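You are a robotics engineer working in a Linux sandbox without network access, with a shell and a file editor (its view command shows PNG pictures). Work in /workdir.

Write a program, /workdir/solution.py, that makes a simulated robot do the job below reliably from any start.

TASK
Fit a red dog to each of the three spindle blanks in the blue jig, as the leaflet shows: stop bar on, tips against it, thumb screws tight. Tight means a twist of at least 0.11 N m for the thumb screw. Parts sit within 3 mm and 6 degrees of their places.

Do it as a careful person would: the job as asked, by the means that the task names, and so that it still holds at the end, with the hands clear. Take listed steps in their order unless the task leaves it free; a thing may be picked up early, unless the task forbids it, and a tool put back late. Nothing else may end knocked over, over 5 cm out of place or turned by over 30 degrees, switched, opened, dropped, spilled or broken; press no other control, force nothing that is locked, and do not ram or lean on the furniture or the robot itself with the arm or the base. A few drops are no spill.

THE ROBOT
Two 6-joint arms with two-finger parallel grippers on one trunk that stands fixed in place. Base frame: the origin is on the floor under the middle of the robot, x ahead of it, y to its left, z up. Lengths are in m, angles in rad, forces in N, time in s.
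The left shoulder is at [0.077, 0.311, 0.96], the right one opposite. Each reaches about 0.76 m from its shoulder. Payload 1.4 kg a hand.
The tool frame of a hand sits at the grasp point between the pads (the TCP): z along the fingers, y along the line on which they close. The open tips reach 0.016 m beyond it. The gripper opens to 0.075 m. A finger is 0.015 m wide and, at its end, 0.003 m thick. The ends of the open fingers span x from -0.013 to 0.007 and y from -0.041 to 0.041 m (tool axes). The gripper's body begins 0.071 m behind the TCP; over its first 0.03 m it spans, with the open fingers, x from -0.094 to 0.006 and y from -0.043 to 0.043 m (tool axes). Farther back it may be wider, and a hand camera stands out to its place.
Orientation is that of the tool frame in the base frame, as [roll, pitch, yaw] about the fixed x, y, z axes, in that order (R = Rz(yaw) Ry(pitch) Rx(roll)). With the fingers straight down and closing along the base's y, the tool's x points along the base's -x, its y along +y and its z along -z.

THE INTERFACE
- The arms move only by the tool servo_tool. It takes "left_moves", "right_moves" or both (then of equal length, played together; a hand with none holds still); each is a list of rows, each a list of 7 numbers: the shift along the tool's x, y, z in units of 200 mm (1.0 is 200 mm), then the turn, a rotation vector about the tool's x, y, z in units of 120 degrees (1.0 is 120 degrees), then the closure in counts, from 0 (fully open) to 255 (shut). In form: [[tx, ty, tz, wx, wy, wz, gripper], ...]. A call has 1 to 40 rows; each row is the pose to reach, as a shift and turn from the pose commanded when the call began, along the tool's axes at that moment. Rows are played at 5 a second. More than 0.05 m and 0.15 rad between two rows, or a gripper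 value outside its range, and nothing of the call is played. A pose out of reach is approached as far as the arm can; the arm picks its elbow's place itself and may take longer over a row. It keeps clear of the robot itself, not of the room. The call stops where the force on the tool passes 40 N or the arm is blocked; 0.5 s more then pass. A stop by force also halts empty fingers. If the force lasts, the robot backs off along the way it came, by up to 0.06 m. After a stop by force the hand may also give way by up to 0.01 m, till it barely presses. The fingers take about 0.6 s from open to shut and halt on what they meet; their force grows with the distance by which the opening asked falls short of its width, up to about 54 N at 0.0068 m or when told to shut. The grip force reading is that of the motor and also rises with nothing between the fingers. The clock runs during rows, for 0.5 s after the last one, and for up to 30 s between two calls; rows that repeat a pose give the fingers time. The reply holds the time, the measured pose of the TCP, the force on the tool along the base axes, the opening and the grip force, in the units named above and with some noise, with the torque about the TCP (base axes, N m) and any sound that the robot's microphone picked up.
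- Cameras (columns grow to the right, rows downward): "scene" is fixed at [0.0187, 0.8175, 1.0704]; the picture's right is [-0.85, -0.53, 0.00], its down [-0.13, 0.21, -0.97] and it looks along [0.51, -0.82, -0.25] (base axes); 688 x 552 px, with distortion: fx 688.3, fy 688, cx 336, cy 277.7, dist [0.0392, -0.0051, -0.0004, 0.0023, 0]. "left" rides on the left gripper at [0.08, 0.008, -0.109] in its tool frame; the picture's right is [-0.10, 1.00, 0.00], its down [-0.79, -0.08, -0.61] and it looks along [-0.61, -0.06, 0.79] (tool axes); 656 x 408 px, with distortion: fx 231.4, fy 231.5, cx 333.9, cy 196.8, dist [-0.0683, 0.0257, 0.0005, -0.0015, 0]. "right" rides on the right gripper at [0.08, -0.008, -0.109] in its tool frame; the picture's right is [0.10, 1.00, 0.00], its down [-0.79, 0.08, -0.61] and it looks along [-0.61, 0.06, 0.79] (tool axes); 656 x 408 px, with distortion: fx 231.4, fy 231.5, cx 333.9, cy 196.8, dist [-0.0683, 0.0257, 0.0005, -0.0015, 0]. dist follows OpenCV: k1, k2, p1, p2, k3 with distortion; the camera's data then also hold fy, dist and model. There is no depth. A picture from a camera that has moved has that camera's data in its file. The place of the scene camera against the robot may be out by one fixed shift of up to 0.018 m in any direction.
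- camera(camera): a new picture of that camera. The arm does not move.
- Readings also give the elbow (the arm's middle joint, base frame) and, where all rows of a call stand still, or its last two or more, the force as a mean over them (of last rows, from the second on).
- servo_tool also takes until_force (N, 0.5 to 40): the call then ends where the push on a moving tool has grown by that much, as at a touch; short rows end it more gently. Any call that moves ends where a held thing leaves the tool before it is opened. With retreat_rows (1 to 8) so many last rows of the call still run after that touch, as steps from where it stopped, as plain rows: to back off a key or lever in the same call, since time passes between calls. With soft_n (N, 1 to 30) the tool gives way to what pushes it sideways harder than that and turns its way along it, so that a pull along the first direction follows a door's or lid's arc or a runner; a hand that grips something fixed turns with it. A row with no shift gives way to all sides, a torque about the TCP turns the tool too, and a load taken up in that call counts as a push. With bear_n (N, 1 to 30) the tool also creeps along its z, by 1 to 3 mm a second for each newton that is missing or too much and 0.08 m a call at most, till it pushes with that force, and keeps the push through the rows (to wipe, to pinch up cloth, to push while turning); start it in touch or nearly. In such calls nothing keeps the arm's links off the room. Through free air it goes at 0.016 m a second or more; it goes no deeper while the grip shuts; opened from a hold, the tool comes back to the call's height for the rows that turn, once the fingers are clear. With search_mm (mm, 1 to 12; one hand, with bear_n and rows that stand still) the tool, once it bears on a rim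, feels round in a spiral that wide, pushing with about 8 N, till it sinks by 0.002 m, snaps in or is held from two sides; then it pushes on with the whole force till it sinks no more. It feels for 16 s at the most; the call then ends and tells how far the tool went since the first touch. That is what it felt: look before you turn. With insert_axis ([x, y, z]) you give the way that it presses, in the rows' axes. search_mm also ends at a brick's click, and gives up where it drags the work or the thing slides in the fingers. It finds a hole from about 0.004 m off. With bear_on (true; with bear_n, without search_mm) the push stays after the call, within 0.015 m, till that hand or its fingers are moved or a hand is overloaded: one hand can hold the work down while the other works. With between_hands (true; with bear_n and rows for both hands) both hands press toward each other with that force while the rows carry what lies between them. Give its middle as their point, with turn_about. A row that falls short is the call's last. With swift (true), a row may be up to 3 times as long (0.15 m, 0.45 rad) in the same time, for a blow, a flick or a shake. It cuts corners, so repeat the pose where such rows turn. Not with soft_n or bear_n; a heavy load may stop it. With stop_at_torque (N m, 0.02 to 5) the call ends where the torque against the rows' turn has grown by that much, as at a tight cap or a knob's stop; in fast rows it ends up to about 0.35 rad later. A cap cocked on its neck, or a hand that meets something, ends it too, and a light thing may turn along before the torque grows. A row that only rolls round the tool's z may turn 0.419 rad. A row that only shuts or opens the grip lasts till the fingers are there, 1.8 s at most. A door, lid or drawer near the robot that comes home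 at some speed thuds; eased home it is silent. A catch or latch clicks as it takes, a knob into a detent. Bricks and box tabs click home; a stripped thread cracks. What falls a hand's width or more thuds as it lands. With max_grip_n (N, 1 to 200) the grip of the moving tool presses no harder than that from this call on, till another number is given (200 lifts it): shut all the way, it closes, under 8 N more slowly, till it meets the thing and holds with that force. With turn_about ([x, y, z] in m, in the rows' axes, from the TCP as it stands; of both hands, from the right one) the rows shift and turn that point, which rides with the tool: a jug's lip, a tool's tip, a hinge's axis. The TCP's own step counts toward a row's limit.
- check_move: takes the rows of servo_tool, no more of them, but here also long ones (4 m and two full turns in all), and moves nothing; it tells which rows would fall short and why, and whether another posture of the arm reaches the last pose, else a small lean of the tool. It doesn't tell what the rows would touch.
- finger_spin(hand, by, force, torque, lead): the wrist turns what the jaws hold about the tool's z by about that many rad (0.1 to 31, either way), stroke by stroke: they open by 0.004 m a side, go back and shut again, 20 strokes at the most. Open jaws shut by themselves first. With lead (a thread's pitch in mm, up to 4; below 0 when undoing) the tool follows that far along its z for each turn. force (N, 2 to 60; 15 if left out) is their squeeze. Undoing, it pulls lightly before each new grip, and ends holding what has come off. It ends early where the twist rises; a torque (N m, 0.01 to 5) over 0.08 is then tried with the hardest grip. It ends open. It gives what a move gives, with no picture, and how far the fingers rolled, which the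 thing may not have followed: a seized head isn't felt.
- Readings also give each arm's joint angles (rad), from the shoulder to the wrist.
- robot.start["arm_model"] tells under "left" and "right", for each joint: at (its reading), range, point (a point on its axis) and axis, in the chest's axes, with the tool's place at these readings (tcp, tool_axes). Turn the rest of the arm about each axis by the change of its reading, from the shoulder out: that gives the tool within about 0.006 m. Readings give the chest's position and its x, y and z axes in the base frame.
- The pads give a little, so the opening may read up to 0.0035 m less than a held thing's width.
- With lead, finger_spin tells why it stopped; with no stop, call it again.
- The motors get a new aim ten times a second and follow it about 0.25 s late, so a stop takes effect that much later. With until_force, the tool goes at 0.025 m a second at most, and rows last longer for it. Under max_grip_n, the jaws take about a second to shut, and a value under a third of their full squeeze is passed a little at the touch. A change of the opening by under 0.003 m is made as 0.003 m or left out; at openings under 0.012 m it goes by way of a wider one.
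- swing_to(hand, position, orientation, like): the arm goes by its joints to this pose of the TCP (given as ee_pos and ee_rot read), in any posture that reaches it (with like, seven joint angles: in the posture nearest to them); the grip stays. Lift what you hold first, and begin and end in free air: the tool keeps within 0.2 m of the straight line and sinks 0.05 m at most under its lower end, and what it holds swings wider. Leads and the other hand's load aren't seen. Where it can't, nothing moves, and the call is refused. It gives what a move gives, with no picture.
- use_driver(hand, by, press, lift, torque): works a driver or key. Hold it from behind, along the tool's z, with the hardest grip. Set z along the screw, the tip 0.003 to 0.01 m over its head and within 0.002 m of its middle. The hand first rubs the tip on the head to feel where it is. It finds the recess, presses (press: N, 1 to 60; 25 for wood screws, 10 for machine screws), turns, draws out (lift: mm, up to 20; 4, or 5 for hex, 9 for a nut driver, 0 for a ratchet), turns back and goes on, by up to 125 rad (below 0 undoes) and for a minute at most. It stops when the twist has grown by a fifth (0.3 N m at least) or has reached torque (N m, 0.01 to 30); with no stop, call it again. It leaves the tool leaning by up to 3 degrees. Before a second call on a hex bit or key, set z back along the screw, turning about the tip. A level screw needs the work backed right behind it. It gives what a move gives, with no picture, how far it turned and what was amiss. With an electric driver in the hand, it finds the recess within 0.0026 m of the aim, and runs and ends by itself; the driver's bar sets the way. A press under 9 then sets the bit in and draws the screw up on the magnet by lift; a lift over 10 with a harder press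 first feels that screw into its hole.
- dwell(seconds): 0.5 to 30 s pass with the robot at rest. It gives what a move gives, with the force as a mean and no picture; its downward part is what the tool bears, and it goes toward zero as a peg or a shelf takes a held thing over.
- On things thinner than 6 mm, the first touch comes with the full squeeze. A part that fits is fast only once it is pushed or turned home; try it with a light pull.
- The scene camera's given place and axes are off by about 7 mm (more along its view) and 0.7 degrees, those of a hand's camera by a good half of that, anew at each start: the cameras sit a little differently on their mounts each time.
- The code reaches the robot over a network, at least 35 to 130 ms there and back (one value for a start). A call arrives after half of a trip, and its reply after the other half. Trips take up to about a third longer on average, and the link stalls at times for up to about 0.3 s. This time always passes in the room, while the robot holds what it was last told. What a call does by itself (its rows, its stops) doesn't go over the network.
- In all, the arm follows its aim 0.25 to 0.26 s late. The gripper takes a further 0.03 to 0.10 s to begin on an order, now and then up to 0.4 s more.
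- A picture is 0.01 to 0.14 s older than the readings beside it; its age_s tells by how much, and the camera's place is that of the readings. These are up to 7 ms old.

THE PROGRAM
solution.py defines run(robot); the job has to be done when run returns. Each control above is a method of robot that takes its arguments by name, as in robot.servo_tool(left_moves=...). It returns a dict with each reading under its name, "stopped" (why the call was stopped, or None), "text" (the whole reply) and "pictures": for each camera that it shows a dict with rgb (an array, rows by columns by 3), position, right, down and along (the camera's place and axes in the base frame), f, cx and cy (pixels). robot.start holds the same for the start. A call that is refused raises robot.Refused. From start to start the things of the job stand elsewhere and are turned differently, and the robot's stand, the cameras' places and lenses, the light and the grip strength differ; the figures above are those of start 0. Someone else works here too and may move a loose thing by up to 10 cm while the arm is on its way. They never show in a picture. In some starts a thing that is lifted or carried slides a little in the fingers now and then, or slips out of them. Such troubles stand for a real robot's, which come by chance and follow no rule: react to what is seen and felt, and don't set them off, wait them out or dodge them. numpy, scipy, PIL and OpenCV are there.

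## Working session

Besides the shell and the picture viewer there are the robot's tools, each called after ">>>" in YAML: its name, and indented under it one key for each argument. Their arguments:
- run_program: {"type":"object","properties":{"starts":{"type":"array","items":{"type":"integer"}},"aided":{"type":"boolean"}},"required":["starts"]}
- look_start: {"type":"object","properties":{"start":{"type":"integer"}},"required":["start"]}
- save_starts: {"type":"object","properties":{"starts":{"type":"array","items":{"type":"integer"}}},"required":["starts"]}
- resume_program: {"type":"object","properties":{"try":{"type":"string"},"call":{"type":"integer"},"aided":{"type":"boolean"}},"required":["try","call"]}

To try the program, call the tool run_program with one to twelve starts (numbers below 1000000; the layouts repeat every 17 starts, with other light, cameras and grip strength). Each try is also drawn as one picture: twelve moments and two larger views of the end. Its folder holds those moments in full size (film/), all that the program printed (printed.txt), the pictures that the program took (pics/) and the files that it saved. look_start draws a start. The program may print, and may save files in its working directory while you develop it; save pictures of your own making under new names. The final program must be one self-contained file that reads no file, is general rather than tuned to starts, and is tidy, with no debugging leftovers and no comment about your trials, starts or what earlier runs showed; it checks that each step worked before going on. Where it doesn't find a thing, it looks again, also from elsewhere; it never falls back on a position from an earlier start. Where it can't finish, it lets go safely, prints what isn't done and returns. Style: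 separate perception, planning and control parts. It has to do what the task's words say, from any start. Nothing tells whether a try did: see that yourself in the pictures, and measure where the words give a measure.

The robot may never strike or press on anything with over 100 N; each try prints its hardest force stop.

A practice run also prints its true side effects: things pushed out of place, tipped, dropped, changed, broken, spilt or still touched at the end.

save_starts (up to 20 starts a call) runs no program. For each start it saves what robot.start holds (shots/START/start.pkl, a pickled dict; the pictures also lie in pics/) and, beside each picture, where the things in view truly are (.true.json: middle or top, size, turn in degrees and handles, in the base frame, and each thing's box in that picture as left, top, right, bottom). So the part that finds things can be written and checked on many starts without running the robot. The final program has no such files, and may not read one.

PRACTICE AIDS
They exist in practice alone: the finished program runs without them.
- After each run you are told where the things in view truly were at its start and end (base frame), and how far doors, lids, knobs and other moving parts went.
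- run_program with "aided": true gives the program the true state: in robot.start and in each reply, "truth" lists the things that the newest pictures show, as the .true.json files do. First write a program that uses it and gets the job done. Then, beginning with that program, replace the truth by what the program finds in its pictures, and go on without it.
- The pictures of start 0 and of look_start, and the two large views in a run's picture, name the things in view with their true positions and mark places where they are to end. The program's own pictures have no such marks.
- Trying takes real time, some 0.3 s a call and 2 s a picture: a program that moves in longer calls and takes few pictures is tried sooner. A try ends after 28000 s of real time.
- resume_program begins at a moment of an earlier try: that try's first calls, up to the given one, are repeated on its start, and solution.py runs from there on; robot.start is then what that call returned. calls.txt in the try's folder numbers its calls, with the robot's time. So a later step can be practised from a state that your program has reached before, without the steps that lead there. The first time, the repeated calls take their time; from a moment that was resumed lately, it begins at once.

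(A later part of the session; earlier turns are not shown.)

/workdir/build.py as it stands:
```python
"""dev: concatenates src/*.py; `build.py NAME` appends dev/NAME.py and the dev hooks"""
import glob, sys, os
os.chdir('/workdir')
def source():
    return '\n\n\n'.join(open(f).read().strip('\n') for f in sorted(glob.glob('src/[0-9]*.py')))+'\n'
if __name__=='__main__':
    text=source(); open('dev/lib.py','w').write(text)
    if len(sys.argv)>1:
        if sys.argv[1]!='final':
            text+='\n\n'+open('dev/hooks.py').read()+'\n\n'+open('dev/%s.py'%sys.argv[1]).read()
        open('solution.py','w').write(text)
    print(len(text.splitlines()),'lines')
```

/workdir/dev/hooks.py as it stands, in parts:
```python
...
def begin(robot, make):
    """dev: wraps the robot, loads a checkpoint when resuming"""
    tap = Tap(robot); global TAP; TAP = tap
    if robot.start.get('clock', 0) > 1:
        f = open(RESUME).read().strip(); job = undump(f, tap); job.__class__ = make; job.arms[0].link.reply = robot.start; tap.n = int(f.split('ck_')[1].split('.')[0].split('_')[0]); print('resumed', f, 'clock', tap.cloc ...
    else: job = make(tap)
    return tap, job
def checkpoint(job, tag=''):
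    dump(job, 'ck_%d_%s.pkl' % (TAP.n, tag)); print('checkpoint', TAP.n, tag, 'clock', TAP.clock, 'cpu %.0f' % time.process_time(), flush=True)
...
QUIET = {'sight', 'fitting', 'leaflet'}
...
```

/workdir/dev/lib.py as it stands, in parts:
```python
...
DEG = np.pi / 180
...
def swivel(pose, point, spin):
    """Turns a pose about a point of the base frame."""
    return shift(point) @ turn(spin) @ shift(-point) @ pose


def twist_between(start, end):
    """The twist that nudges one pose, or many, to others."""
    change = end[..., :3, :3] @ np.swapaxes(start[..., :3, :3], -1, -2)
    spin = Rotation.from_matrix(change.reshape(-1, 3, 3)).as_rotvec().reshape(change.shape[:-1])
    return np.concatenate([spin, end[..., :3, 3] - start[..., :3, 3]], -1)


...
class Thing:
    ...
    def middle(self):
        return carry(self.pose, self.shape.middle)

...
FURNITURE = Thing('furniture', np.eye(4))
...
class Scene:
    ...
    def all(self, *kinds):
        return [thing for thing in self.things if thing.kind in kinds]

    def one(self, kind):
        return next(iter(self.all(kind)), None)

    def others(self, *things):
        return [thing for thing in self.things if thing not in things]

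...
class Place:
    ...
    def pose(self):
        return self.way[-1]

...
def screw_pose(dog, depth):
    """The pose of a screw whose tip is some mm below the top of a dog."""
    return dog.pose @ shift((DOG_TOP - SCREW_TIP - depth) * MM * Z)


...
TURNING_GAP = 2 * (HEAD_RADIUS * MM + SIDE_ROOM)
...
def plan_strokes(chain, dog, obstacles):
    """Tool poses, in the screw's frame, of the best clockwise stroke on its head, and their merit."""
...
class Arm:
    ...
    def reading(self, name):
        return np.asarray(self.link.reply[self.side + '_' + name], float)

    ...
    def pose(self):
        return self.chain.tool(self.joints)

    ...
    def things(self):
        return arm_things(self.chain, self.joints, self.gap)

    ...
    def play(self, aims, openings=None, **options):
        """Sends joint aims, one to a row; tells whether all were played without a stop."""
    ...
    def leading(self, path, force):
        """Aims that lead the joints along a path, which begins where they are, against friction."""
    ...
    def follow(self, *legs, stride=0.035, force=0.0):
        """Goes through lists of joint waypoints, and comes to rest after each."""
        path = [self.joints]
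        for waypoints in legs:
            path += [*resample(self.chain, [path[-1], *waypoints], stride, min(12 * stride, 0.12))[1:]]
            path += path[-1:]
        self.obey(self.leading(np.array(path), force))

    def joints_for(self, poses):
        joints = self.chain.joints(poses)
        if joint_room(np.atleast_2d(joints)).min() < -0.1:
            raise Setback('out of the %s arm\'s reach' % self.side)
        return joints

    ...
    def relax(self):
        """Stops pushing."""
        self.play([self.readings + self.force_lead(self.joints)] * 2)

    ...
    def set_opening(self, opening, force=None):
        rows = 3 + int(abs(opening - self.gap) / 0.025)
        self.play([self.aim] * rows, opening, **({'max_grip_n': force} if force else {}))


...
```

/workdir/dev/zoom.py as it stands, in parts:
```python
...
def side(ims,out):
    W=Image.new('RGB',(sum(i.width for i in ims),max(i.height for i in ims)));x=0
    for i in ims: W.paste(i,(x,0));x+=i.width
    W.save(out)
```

>>> resume_program:
  try: "027_start5"
  call: 319

```text
start 5: the program ran to its end; ended at 1032 s after 143 calls; force stops 0; side effects: none; picture: runs/028_start5/film.png
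truly, at the start (base frame, m): stop bar middle [0.603, 0.409, 0.761], turned 136.0 degrees; carrier dog middle [0.504, 0.426, 0.784], turned -84.0 degrees; spindle blank middle [0.491, -0.168, 0.77], turned 168.0 degrees; carrier dog middle [0.51, 0.366, 0.784], turned -84.0 degrees; spindle blank middle [0.541, -0.165, 0.77], turned 94.0 degrees; carrier dog middle [0.516, 0.306, 0.784], turned -84.0 degrees; spindle blank middle [0.591, -0.161, 0.77], turned 21.0 degrees; thumb screw middle [0.324, 0.468, 0.751], turned 157.0 degrees; thumb screw middle [0.403, 0.38, 0.753], turned -124.0 degrees; thumb screw middle [0.485, 0.204, 0.751], turned -44.0 degrees; dog board middle [0.51, 0.366, 0.763], turned -84.0 degrees; blank board middle [0.541, -0.165, 0.755], turned -86.0 degrees
truly, at the end (base frame, m): stop bar middle [0.54, 0.164, 0.795], turned 90.0 degrees; carrier dog middle [0.595, 0.138, 0.785], turned -93.0 degrees; spindle blank middle [0.492, -0.168, 0.77], turned 175.0 degrees; carrier dog middle [0.485, 0.138, 0.785], turned -89.0 degrees; spindle blank middle [0.595, 0.086, 0.798], turned -180.0 degrees; carrier dog middle [0.54, 0.138, 0.785], turned -88.0 degrees; spindle blank middle [0.591, -0.161, 0.77], turned 14.0 degrees; thumb screw middle [0.324, 0.468, 0.751], turned 157.0 degrees; thumb screw middle [0.595, 0.138, 0.82], turned -122.0 degrees; thumb screw middle [0.241, 0.006, 0.748], turned -101.0 degrees; dog fitting leaflet middle [0.784, 0.111, 0.873], turned -94.0 degrees; dog board middle [0.51, 0.366, 0.763], turned -84.0 degrees; blank board middle [0.541, -0.165, 0.755], turned -86.0 degrees
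loat64(0.7))
3 grip (0.0213, 9.7) Mz 0.03 0.03 0.0 F [-2.9 -0.3  0.9] (array([ 0.1,  0.6, -8.4]), np.float64(0.9))
4 grip (0.0213, 9.0) Mz 0.01 0.05 0.01 F [1.2 0.  1.4] (array([ 0. ,  0.5, -8.7]), np.float64(0.6))
5 grip (0.0213, 11.0) Mz 0.01 0.04 -0.01 F [-0.2  1.   0.8] (array([-0.1,  0.6, -8.9]), np.float64(0.9))
6 grip (0.0213, 10.9) Mz 0.03 0.01 0.02 F [-2.3 -0.3  1.5] (array([ 0.2,  0.7, -9.3]), np.float64(0.8))
7 grip (0.0213, 10.4) Mz -0.04 0.02 0.01 F [-0.3  0.   2.4] (array([-0.1,  0.6, -9.5]), np.float64(1.0))
8 grip (0.0213, 10.2) Mz 0.0 0.0 0.0 F [-2.7 -0.6 -0.3] (array([-0.1,  0.5, -9.8]), np.float64(0.8))
9 grip (0.0213, 9.9) Mz -0.01 0.02 0.0 F [-1.1 -0.4  0.9] (array([  0. ,   0.5, -10.2]), np.float64(0.7))
10 grip (0.0213, 10.4) Mz -0.04 0.04 -0.01 F [-2.9  0.3  2. ] (array([ -0.2,   0.5, -10.6]), np.float64(0.9))
11 grip (0.0213, 10.3) Mz 0.01 0.03 0.02 F [-2.9 -0.2  0. ] (array([ -0.2,   0.5, -10.8]), np.float64(1.0))
12 grip (0.0213, 10.6) Mz -0.02 0.01 0.02 F [-2.9 -0.1  1. ] (array([ -0.2,   0.6, -11. ]), np.float64(1.0))
13 grip (0.0213, 10.9) Mz 0.0 0.04 0.0 F [-2.1  0.4  0.3] (array([ -0.2,   0.6, -11.5]), np.float64(1.1))
14 grip (0.0213, 10.1) Mz 0.0 0.02 -0.04 F [-2.6 -0.7  1.6] (array([ -0.2,   0.5, -11.7]), np.float64(0.9))
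15 grip (0.0213, 10.7) Mz 0.0 0.03 0.02 F [ 0.2 -0.2  2. ] (array([ -0.2,   0.4, -12.1]), np.float64(0.8))
16 grip (0.0213, 10.0) Mz 0.02 0.02 0.03 F [ 0.6 -0.1  1.6] (array([ -0.2,   0.5, -12.3]), np.float64(0.9))
17 grip (0.0213, 10.3) Mz 0.02 -0.01 0.01 F [-1.4 -0.2  1.1] (array([ -0.1,   0.5, -12.6]), np.float64(0.8))
18 grip (0.0213, 10.0) Mz -0.02 -0.01 0.01 F [-2.7 -0.1  0.8] (array([ -0.3,   0.4, -12.9]), np.float64(0.9))
19 grip (0.0213, 10.5) Mz 0.01 0.16 0.0 F [-1.1 -0.1  1.7] (array([ -0. ,   0.4, -13. ]), np.float64(0.7))
20 grip (0.0213, 9.4) Mz -0.01 0.09 0.04 F [-0.2  0.6  1.5] (array([ -0.3,   0.6, -13.1]), np.float64(1.3))
21 grip (0.0213, 10.3) Mz 0.0 0.09 0.03 F [-3.   0.7  1.2] (array([ -0.1,   0.6, -13.2]), np.float64(0.9))
22 grip (0.0213, 9.8) Mz -0.01 0.1 0.01 F [-1.4 -0.8  1.4] (array([  0. ,   0.4, -13.3]), np.float64(0.7))
23 grip (0.0213, 9.9) Mz 0.04 0.09 0.0 F [-0.8 -0.8  1.4] (array([ -0.2,   0.5, -13. ]), np.float64(0.9))
24 grip (0.0213, 9.4) Mz 0.02 0.11 0.04 F [-0.9 -1.   1. ] (array([ -0.1,   0.6, -13.2]), np.float64(1.0))
25 grip (0.0213, 9.9) Mz -0.01 0.13 0.01 F [-0.5  0.7  1.8] (array([ -0. ,   0.5, -13.1]), np.float64(0.8))
checkpoint 462 end clock 1031.5 cpu 11
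```

```bash
cd /workdir; head -8 runs/028_start5/printed.txt | cut -c1-200; cat > dev/x_scr3.py <<'E'
def run(robot):
    tap, job = begin(robot, Job); QUIET.add('locate'); QUIET.add('track')
    try:
        jig = job.scene.one('jig'); dog = max(job.scene.all('dog'), key=lambda d: d.middle[0]); arm = job.arms[0]
        screw = job.scene.things[-1]; d = 13.1
        grips, merit = plan_strokes(arm.chain, dog, job.scene.others(screw) + [FURNITURE]); grips = grips[6:]
        for force in (8, 12, 16, 24, 36, 200):
            arm.follow(arm.joints_for(screw_pose(dog, d) @ grips[[2, 0]]))
            arm.set_opening(0, force); out = []
            start = screw_pose(dog, d) @ grips[0]
            path = arm.joints_for(np.array([swivel(start, dog.pose[:3, 3], -a * DEG * Z) for a in np.arange(2, 41, 2)]))
            for aim in arm.leading(np.r_[[arm.joints], path], -Z):
                arm.play([aim]); out.append('%.0f:%.2f' % (-np.degrees(twist_between(start, arm.pose)[2]), arm.reading('moment')[2]))
            print(force, arm.reading('grip_force'), *out)
            arm.relax(); arm.set_opening(TURNING_GAP)
            tap.camera(camera='left'); print([{k: v for k, v in t.items() if k != 'box'} for t in tap.truth or [] if abs(t['centre'][0] - .595) < .005 and t['centre'][1] > 0])
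        checkpoint(job, 'end')
    except Exception: traceback.print_exc(file=sys.stdout); checkpoint(job, 'fail')
E
echo /workdir/runs/028_start5/ck_462_end.pkl > dev/resume.txt; python3 build.py x_scr3
```

```text
resumed /workdir/runs/027_start5/ck_319_in.pkl clock 710.5
turned (array([ 0.2,  0.9, -7.5]), np.float64(2.5)) [0.01 0.05 0.03] [ 3.1 -1.2  0.5]
free (array([ 0.5,  2.2, -7.7]), np.float64(2.0))
19 12.000916097159587
checkpoint 332 ready clock 726.8 cpu 3
0 grip (0.0213, 9.8) Mz 0.0 0.05 -0.01 F [-1.5 -0.1 -0.1] (array([-0.1,  0.6, -7.4]), np.float64(1.1))
1 grip (0.0213, 10.6) Mz -0.03 0.04 0.0 F [ 0.2 -0.4  2. ] (array([-0.2,  0.5, -7.7]), np.float64(1.0))
2 grip (0.0213, 10.9) Mz 0.01 0.03 0.03 F [0.4 0.4 2. ] (array([-0.1,  0.4, -8. ]), np.float64(0.7))
2448 lines
```

>>> resume_program:
  try: "028_start5"
  call: 462
  aided: true

```text
start 5: the program ran to its end; ended at 1165 s after 150 calls; force stops 0; side effects: none; picture: runs/029_start5/film.png
truly, at the start (base frame, m): stop bar middle [0.603, 0.409, 0.761], turned 136.0 degrees; carrier dog middle [0.504, 0.426, 0.784], turned -84.0 degrees; spindle blank middle [0.491, -0.168, 0.77], turned 168.0 degrees; carrier dog middle [0.51, 0.366, 0.784], turned -84.0 degrees; spindle blank middle [0.541, -0.165, 0.77], turned 94.0 degrees; carrier dog middle [0.516, 0.306, 0.784], turned -84.0 degrees; spindle blank middle [0.591, -0.161, 0.77], turned 21.0 degrees; thumb screw middle [0.324, 0.468, 0.751], turned 157.0 degrees; thumb screw middle [0.403, 0.38, 0.753], turned -124.0 degrees; thumb screw middle [0.485, 0.204, 0.751], turned -44.0 degrees; dog board middle [0.51, 0.366, 0.763], turned -84.0 degrees; blank board middle [0.541, -0.165, 0.755], turned -86.0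 degrees
truly, at the end (base frame, m): stop bar middle [0.54, 0.164, 0.795], turned 90.0 degrees; carrier dog middle [0.595, 0.138, 0.785], turned -93.0 degrees; spindle blank middle [0.492, -0.168, 0.77], turned 175.0 degrees; carrier dog middle [0.485, 0.138, 0.785], turned -89.0 degrees; spindle blank middle [0.595, 0.086, 0.798], turned -180.0 degrees; carrier dog middle [0.54, 0.138, 0.785], turned -88.0 degrees; spindle blank middle [0.591, -0.161, 0.77], turned 14.0 degrees; thumb screw middle [0.324, 0.468, 0.751], turned 157.0 degrees; thumb screw middle [0.595, 0.138, 0.82], turned -131.0 degrees; thumb screw middle [0.241, 0.006, 0.748], turned -101.0 degrees; dog fitting leaflet middle [0.784, 0.111, 0.873], turned -94.0 degrees; dog board middle [0.51, 0.366, 0.763], turned -84.0 degrees; blank board middle [0.541, -0.165, 0.755], turned -86.0 degrees
0.035], 'yaw': -122.0, 'tilt': 0, 'foot_top_z': [0.802, 0.837]}]
16 14.0 2:0.16 3:0.12 5:0.18 7:0.17 9:0.19 11:0.15 13:0.13 15:0.16 17:0.10 19:0.09 22:0.16 23:0.13 25:0.16 27:0.21 29:0.19 31:0.22 33:0.18 35:0.18 37:0.14 39:0.19
[{'name': 'carrier dog', 'centre': [0.595, 0.138, 0.785], 'size': [0.012, 0.025, 0.061], 'yaw': -93.0, 'tilt': 0, 'foot_top_z': [0.754, 0.815]}, {'name': 'spindle blank', 'centre': [0.595, 0.086, 0.798], 'size': [0.012, 0.012, 0.14], 'yaw': -180.0, 'tilt': 90, 'foot_top_z': [0.791, 0.805]}, {'name': 'thumb screw', 'centre': [0.595, 0.138, 0.82], 'size': [0.022, 0.022, 0.035], 'yaw': -127.0, 'tilt': 0, 'foot_top_z': [0.802, 0.837]}]
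24 24.8 1:0.15 3:0.19 5:0.17 7:0.20 9:0.22 11:0.27 12:0.30 14:0.35 17:0.23 19:0.21 21:0.20 23:0.25 25:0.20 27:0.19 29:0.20 31:0.25 33:0.28 34:0.30 37:0.31 38:0.20
[{'name': 'carrier dog', 'centre': [0.595, 0.138, 0.785], 'size': [0.012, 0.025, 0.061], 'yaw': -93.0, 'tilt': 0, 'foot_top_z': [0.754, 0.815]}, {'name': 'spindle blank', 'centre': [0.595, 0.086, 0.798], 'size': [0.012, 0.012, 0.14], 'yaw': -180.0, 'tilt': 90, 'foot_top_z': [0.791, 0.805]}, {'name': 'thumb screw', 'centre': [0.595, 0.138, 0.82], 'size': [0.022, 0.022, 0.035], 'yaw': -131.0, 'tilt': 0, 'foot_top_z': [0.802, 0.837]}]
36 33.9 1:0.18 3:0.16 5:0.15 7:0.22 9:0.28 11:0.29 13:0.34 14:0.37 16:0.30 19:0.24 21:0.27 23:0.23 25:0.25 27:0.23 29:0.22 31:0.24 33:0.29 34:0.32 37:0.34 38:0.26
[{'name': 'carrier dog', 'centre': [0.595, 0.138, 0.785], 'size': [0.012, 0.025, 0.061], 'yaw': -93.0, 'tilt': 0, 'foot_top_z': [0.754, 0.815]}, {'name': 'spindle blank', 'centre': [0.595, 0.086, 0.798], 'size': [0.012, 0.012, 0.14], 'yaw': -180.0, 'tilt': 90, 'foot_top_z': [0.791, 0.805]}, {'name': 'thumb screw', 'centre': [0.595, 0.138, 0.82], 'size': [0.022, 0.022, 0.035], 'yaw': -131.0, 'tilt': 0, 'foot_top_z': [0.802, 0.837]}]
200 51.5 1:0.11 3:0.24 5:0.24 7:0.32 8:0.34 10:0.31 12:0.38 14:0.38 16:0.43 18:0.39 20:0.39 22:0.32 25:0.31 27:0.27 29:0.28 31:0.33 32:0.35 34:0.40 36:0.41 38:0.42
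[{'name': 'carrier dog', 'centre': [0.595, 0.138, 0.785], 'size': [0.012, 0.025, 0.061], 'yaw': -93.0, 'tilt': 0, 'foot_top_z': [0.754, 0.815]}, {'name': 'spindle blank', 'centre': [0.595, 0.086, 0.798], 'size': [0.012, 0.012, 0.14], 'yaw': -180.0, 'tilt': 90, 'foot_top_z': [0.791, 0.805]}, {'name': 'thumb screw', 'centre': [0.595, 0.138, 0.82], 'size': [0.022, 0.022, 0.035], 'yaw': -131.0, 'tilt': 0, 'foot_top_z': [0.802, 0.837]}]
checkpoint 612 end clock 1164.6 cpu 2
```

```bash
cd /workdir; grep -v "^\[{" runs/029_start5/printed.txt | cut -c1-220 | head -4; grep -o "thumb screw[^}]*" runs/029_start5/printed.txt | grep -o "yaw.: [-0-9.]*"
```

```text
resumed /workdir/runs/028_start5/ck_462_end.pkl clock 1031.6
8 9.5 2:0.11 3:0.13 5:0.15 7:0.14 9:0.16 11:0.10 13:0.14 15:0.14 17:0.10 20:0.10 21:0.07 23:0.12 25:0.15 27:0.16 29:0.10 31:0.15 33:0.14 35:0.11 37:0.11 39:0.08
12 9.5 1:0.12 3:0.12 5:0.16 7:0.10 9:0.08 11:0.08 14:0.07 15:0.06 17:0.11 19:0.06 22:0.12 23:0.11 25:0.10 27:0.14 29:0.07 32:0.08 33:0.10 35:0.13 37:0.11 39:0.10
16 14.0 2:0.16 3:0.12 5:0.18 7:0.17 9:0.19 11:0.15 13:0.13 15:0.16 17:0.10 19:0.09 22:0.16 23:0.13 25:0.16 27:0.21 29:0.19 31:0.22 33:0.18 35:0.18 37:0.14 39:0.19
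yaw': -122.0
yaw': -122.0
yaw': -127.0
yaw': -131.0
yaw': -131.0
yaw': -131.0
```

View /workdir/runs/029_start5/film.png

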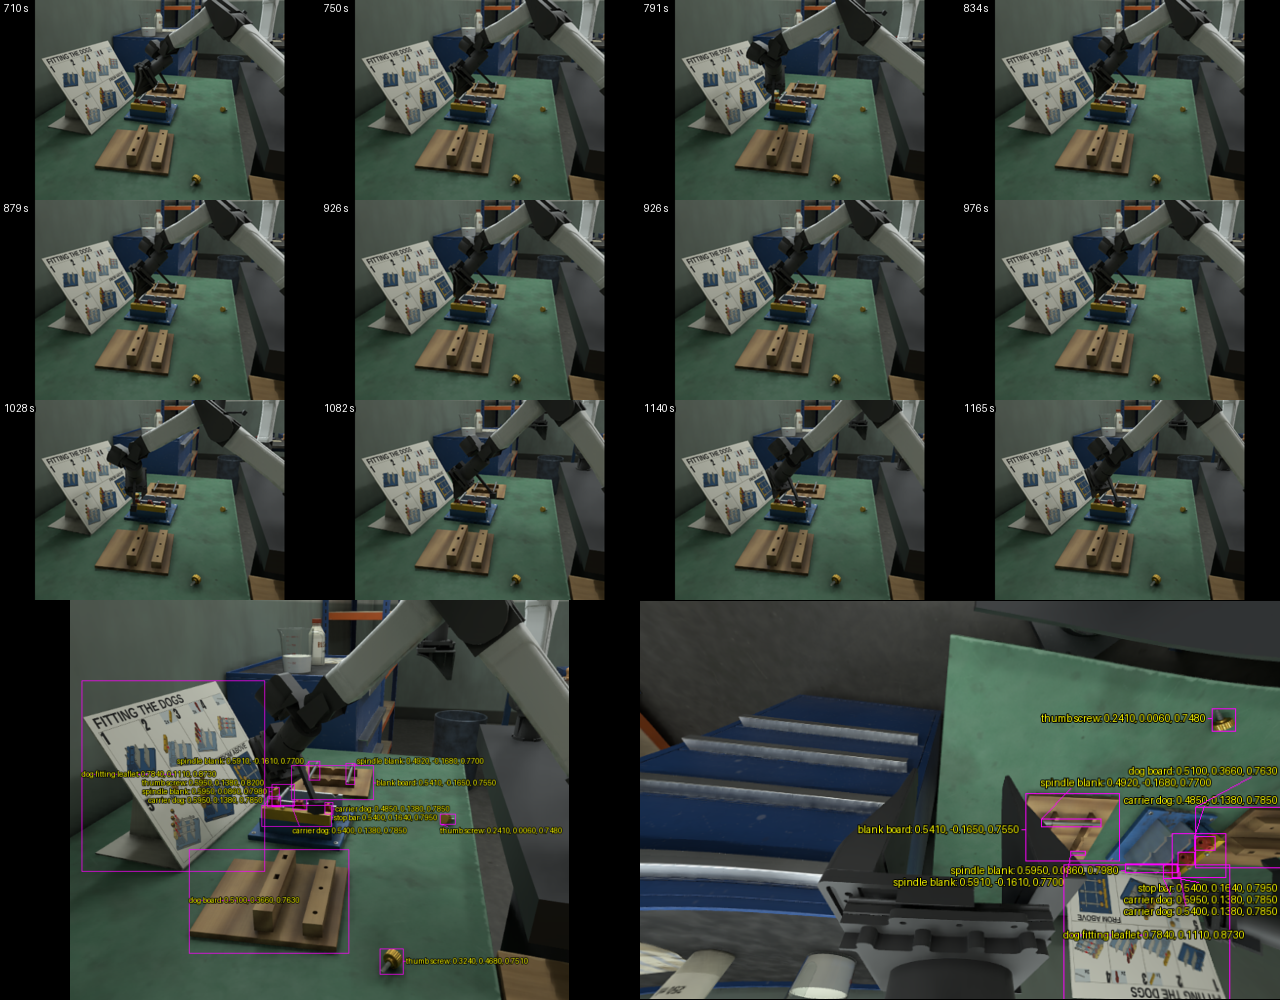

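```bash
cd /workdir; cat > dev/t2.py <<'E'
import numpy as np,sys,glob
np.set_printoptions(precision=1,suppress=True,linewidth=200)
for f in sys.argv[1:]:
    D=np.loadtxt(f+'/moves.txt'); n,side,stride,force,w=D[:,:5].T; q=D[:,5:11]; e=D[:,11:17]; mv=D[:,17:23]; sg=D[:,23:29]; c=D[:,29:32]
    for k in range(len(D)):
        if force[k]==0 and stride[k]<.02: print(int(n[k]),int(side[k]),stride[k],w[k],'q3 %.1f'%q[k,2],'move',mv[k]*1e3,'over',e[k]*sg[k]*1e3,'xyz',c[k]*1e3)
    for s in (0,1):
        m=(side==s)&(force==0)&(stride>.02)
        if m.any(): print('fast',s,m.sum(),np.mean((e*sg)[m],0)*1e3,np.std((e*sg)[m],0)*1e3)
E
python3 dev/t2.py runs/027_start5
```

```text
252 0 0.006 0.0 q3 2.0 move [-12.1  42.4   6.1 -58.6   2.3  -2.9] over [-2.5  1.6  2.9  0.1  0.8  2. ] xyz [-1.3 -0.8 -1.1]
254 0 0.006 0.0 q3 2.0 move [-10.8  45.3 -22.9  -8.4   1.2   8. ] over [-0.5 -3.8 -3.2 -4.7  0.2 -0.7] xyz [-1.7 -0.3  0.6]
256 0 0.006 0.35 q3 2.0 move [  0.5 -89.1 -32.9 122.    0.1   0.5] over [ 1.8 -1.2 -4.  -2.4 -1.7  1.3] xyz [-1.3  0.2 -1.3]
262 0 0.006 0.0 q3 1.9 move [ -1.8 -76.  -23.7  99.3   0.1  -1.9] over [-2.8  0.9 -5.3 -5.2  1.2  0.2] xyz [-1.2 -0.4 -0.9]
273 0 0.006 0.0 q3 1.1 move [ -0.5  49.1 -17.8 -18.3 -10.  -20. ] over [-0.6 -3.7 -7.4 12.1 -1.1 -1. ] xyz [ 1.1 -0.3 -0.3]
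275 0 0.006 0.0 q3 1.1 move [  1.3  41.1 -29.5   5.7  -6.3 -21.2] over [ -1.4  -4.1 -12.6   1.4   2.7  -2.2] xyz [-3.4  0.5 -0.6]
277 0 0.006 0.35 q3 1.1 move [ -1.1 -53.6 -41.9  95.6   0.   -1.1] over [ -1.7   3.1 -16.8 -11.1  -0.2   2.3] xyz [-2.2 -0.3 -2.6]
283 0 0.006 0.0 q3 1.6 move [ -6.9 -41.4 -60.4 100.5   1.9  -6.7] over [-2.8 -1.2  0.1  1.1 -0.9 -4.3] xyz [-1.1 -0.4 -0.4]
294 0 0.006 0.0 q3 1.8 move [ -7.3  43.5  11.7 -49.2 -18.5 -12.5] over [-2.7  7.8 -5.   0.5 -0.6 -3.9] xyz [ 0.2 -1.  -1.9]
296 0 0.006 0.0 q3 1.8 move [ -5.6  16.9  20.1 -45.3   2.4   3.1] over [-0.6 -3.3 -2.9 -7.3 -2.7 -1.6] xyz [-0.2 -0.6  2. ]
298 0 0.006 0.35 q3 1.7 move [ -2.1 -81.  -24.8 106.2   0.2  -2.1] over [ 0.1  1.9 -4.8 -2.1  0.  -1.3] xyz [-0.9  0.4 -0.3]
302 0 0.004 0.35 q3 1.3 move [  0.5  13.6  12.3 -25.3   0.3   0.7] over [-0.5  4.6 -2.1 -5.4 -2.   1.9] xyz [-0.6  0.5 -2.5]
305 0 0.003 0.35 q3 1.3 move [ -5.6  14.   17.7 -51.2  18.7 -13.9] over [-1.6 -6.3  3.4  4.7 -9.7  0.8] xyz [ 0.1 -2.6  1.8]
310 0 0.004 0.35 q3 1.3 move [  0.5  13.3  12.8 -25.5   0.3   0.7] over [-1.6 -8.7 17.3 16.2  0.1 -0.5] xyz [-1.  -0.5  0.5]
313 0 0.003 0.35 q3 1.3 move [  3.7  29.6  11.6 -49.3  25.4 -12.7] over [ 0.4 -9.   7.4 -1.6 -5.1 -5.5] xyz [-1.  -0.5  1.8]
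fast 0 12 [ 1.8  1.4  0.3  3.9  0.8 -0.7] [2.8 7.6 6.9 6.  2.6 3.5]
fast 1 1 [-3.8  8.1  8.3 -1.7  1.7 -3.4] [0. 0. 0. 0. 0. 0.]
```

```bash
cd /workdir; wc -l src/*.py; ls dev; ls runs | tail -20; cat build.py
```

```text
    29 src/00_head.py
   144 src/10_geometry.py
   390 src/20_models.py
   266 src/30_vision.py
   116 src/35_calibration.py
   307 src/40_scene.py
   121 src/50_paths.py
   358 src/55_grips.py
   165 src/60_control.py
   113 src/70_cell.py
   135 src/75_handling.py
    78 src/80_fitting.py
    55 src/90_job.py
  2277 total
__pycache__
cam.py
dv.py
explore.py
fitblank.py
fitdog.py
fitfing.py
fitjig.py
hooks.py
jigs.pkl
kin.py
kinerr.py
kp.py
lib.py
load.py
models0.py
mont.py
off.py
resume.txt
t1.py
t2.py
t3.py
t4.py
t5.py
t6.py
t7.py
t8.py
t9.py
vis0.py
x_all.py
x_bar.py
x_ctl.py
x_ctl2.py
x_dog.py
x_id.py
x_ins.py
x_kick.py
x_rad.py
x_scr.py
x_scr2.py
x_scr3.py
x_survey.py
zoom.py
012_start0
013_start0
014_start0
015_start0
016_start0
017_start0
018_start0
018_start4
019_start0
020_start0
021_start0
022_start0
023_start0
024_start0
025_start0
026_start0
026_start5
027_start5
028_start5
029_start5
"""dev: concatenates src/*.py; `build.py NAME` appends dev/NAME.py and the dev hooks"""
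import glob, sys, os
os.chdir('/workdir')
def source():
    return '\n\n\n'.join(open(f).read().strip('\n') for f in sorted(glob.glob('src/[0-9]*.py')))+'\n'
if __name__=='__main__':
    text=source(); open('dev/lib.py','w').write(text)
    if len(sys.argv)>1:
        if sys.argv[1]!='final':
            text+='\n\n'+open('dev/hooks.py').read()+'\n\n'+open('dev/%s.py'%sys.argv[1]).read()
        open('solution.py','w').write(text)
    print(len(text.splitlines()),'lines')
```

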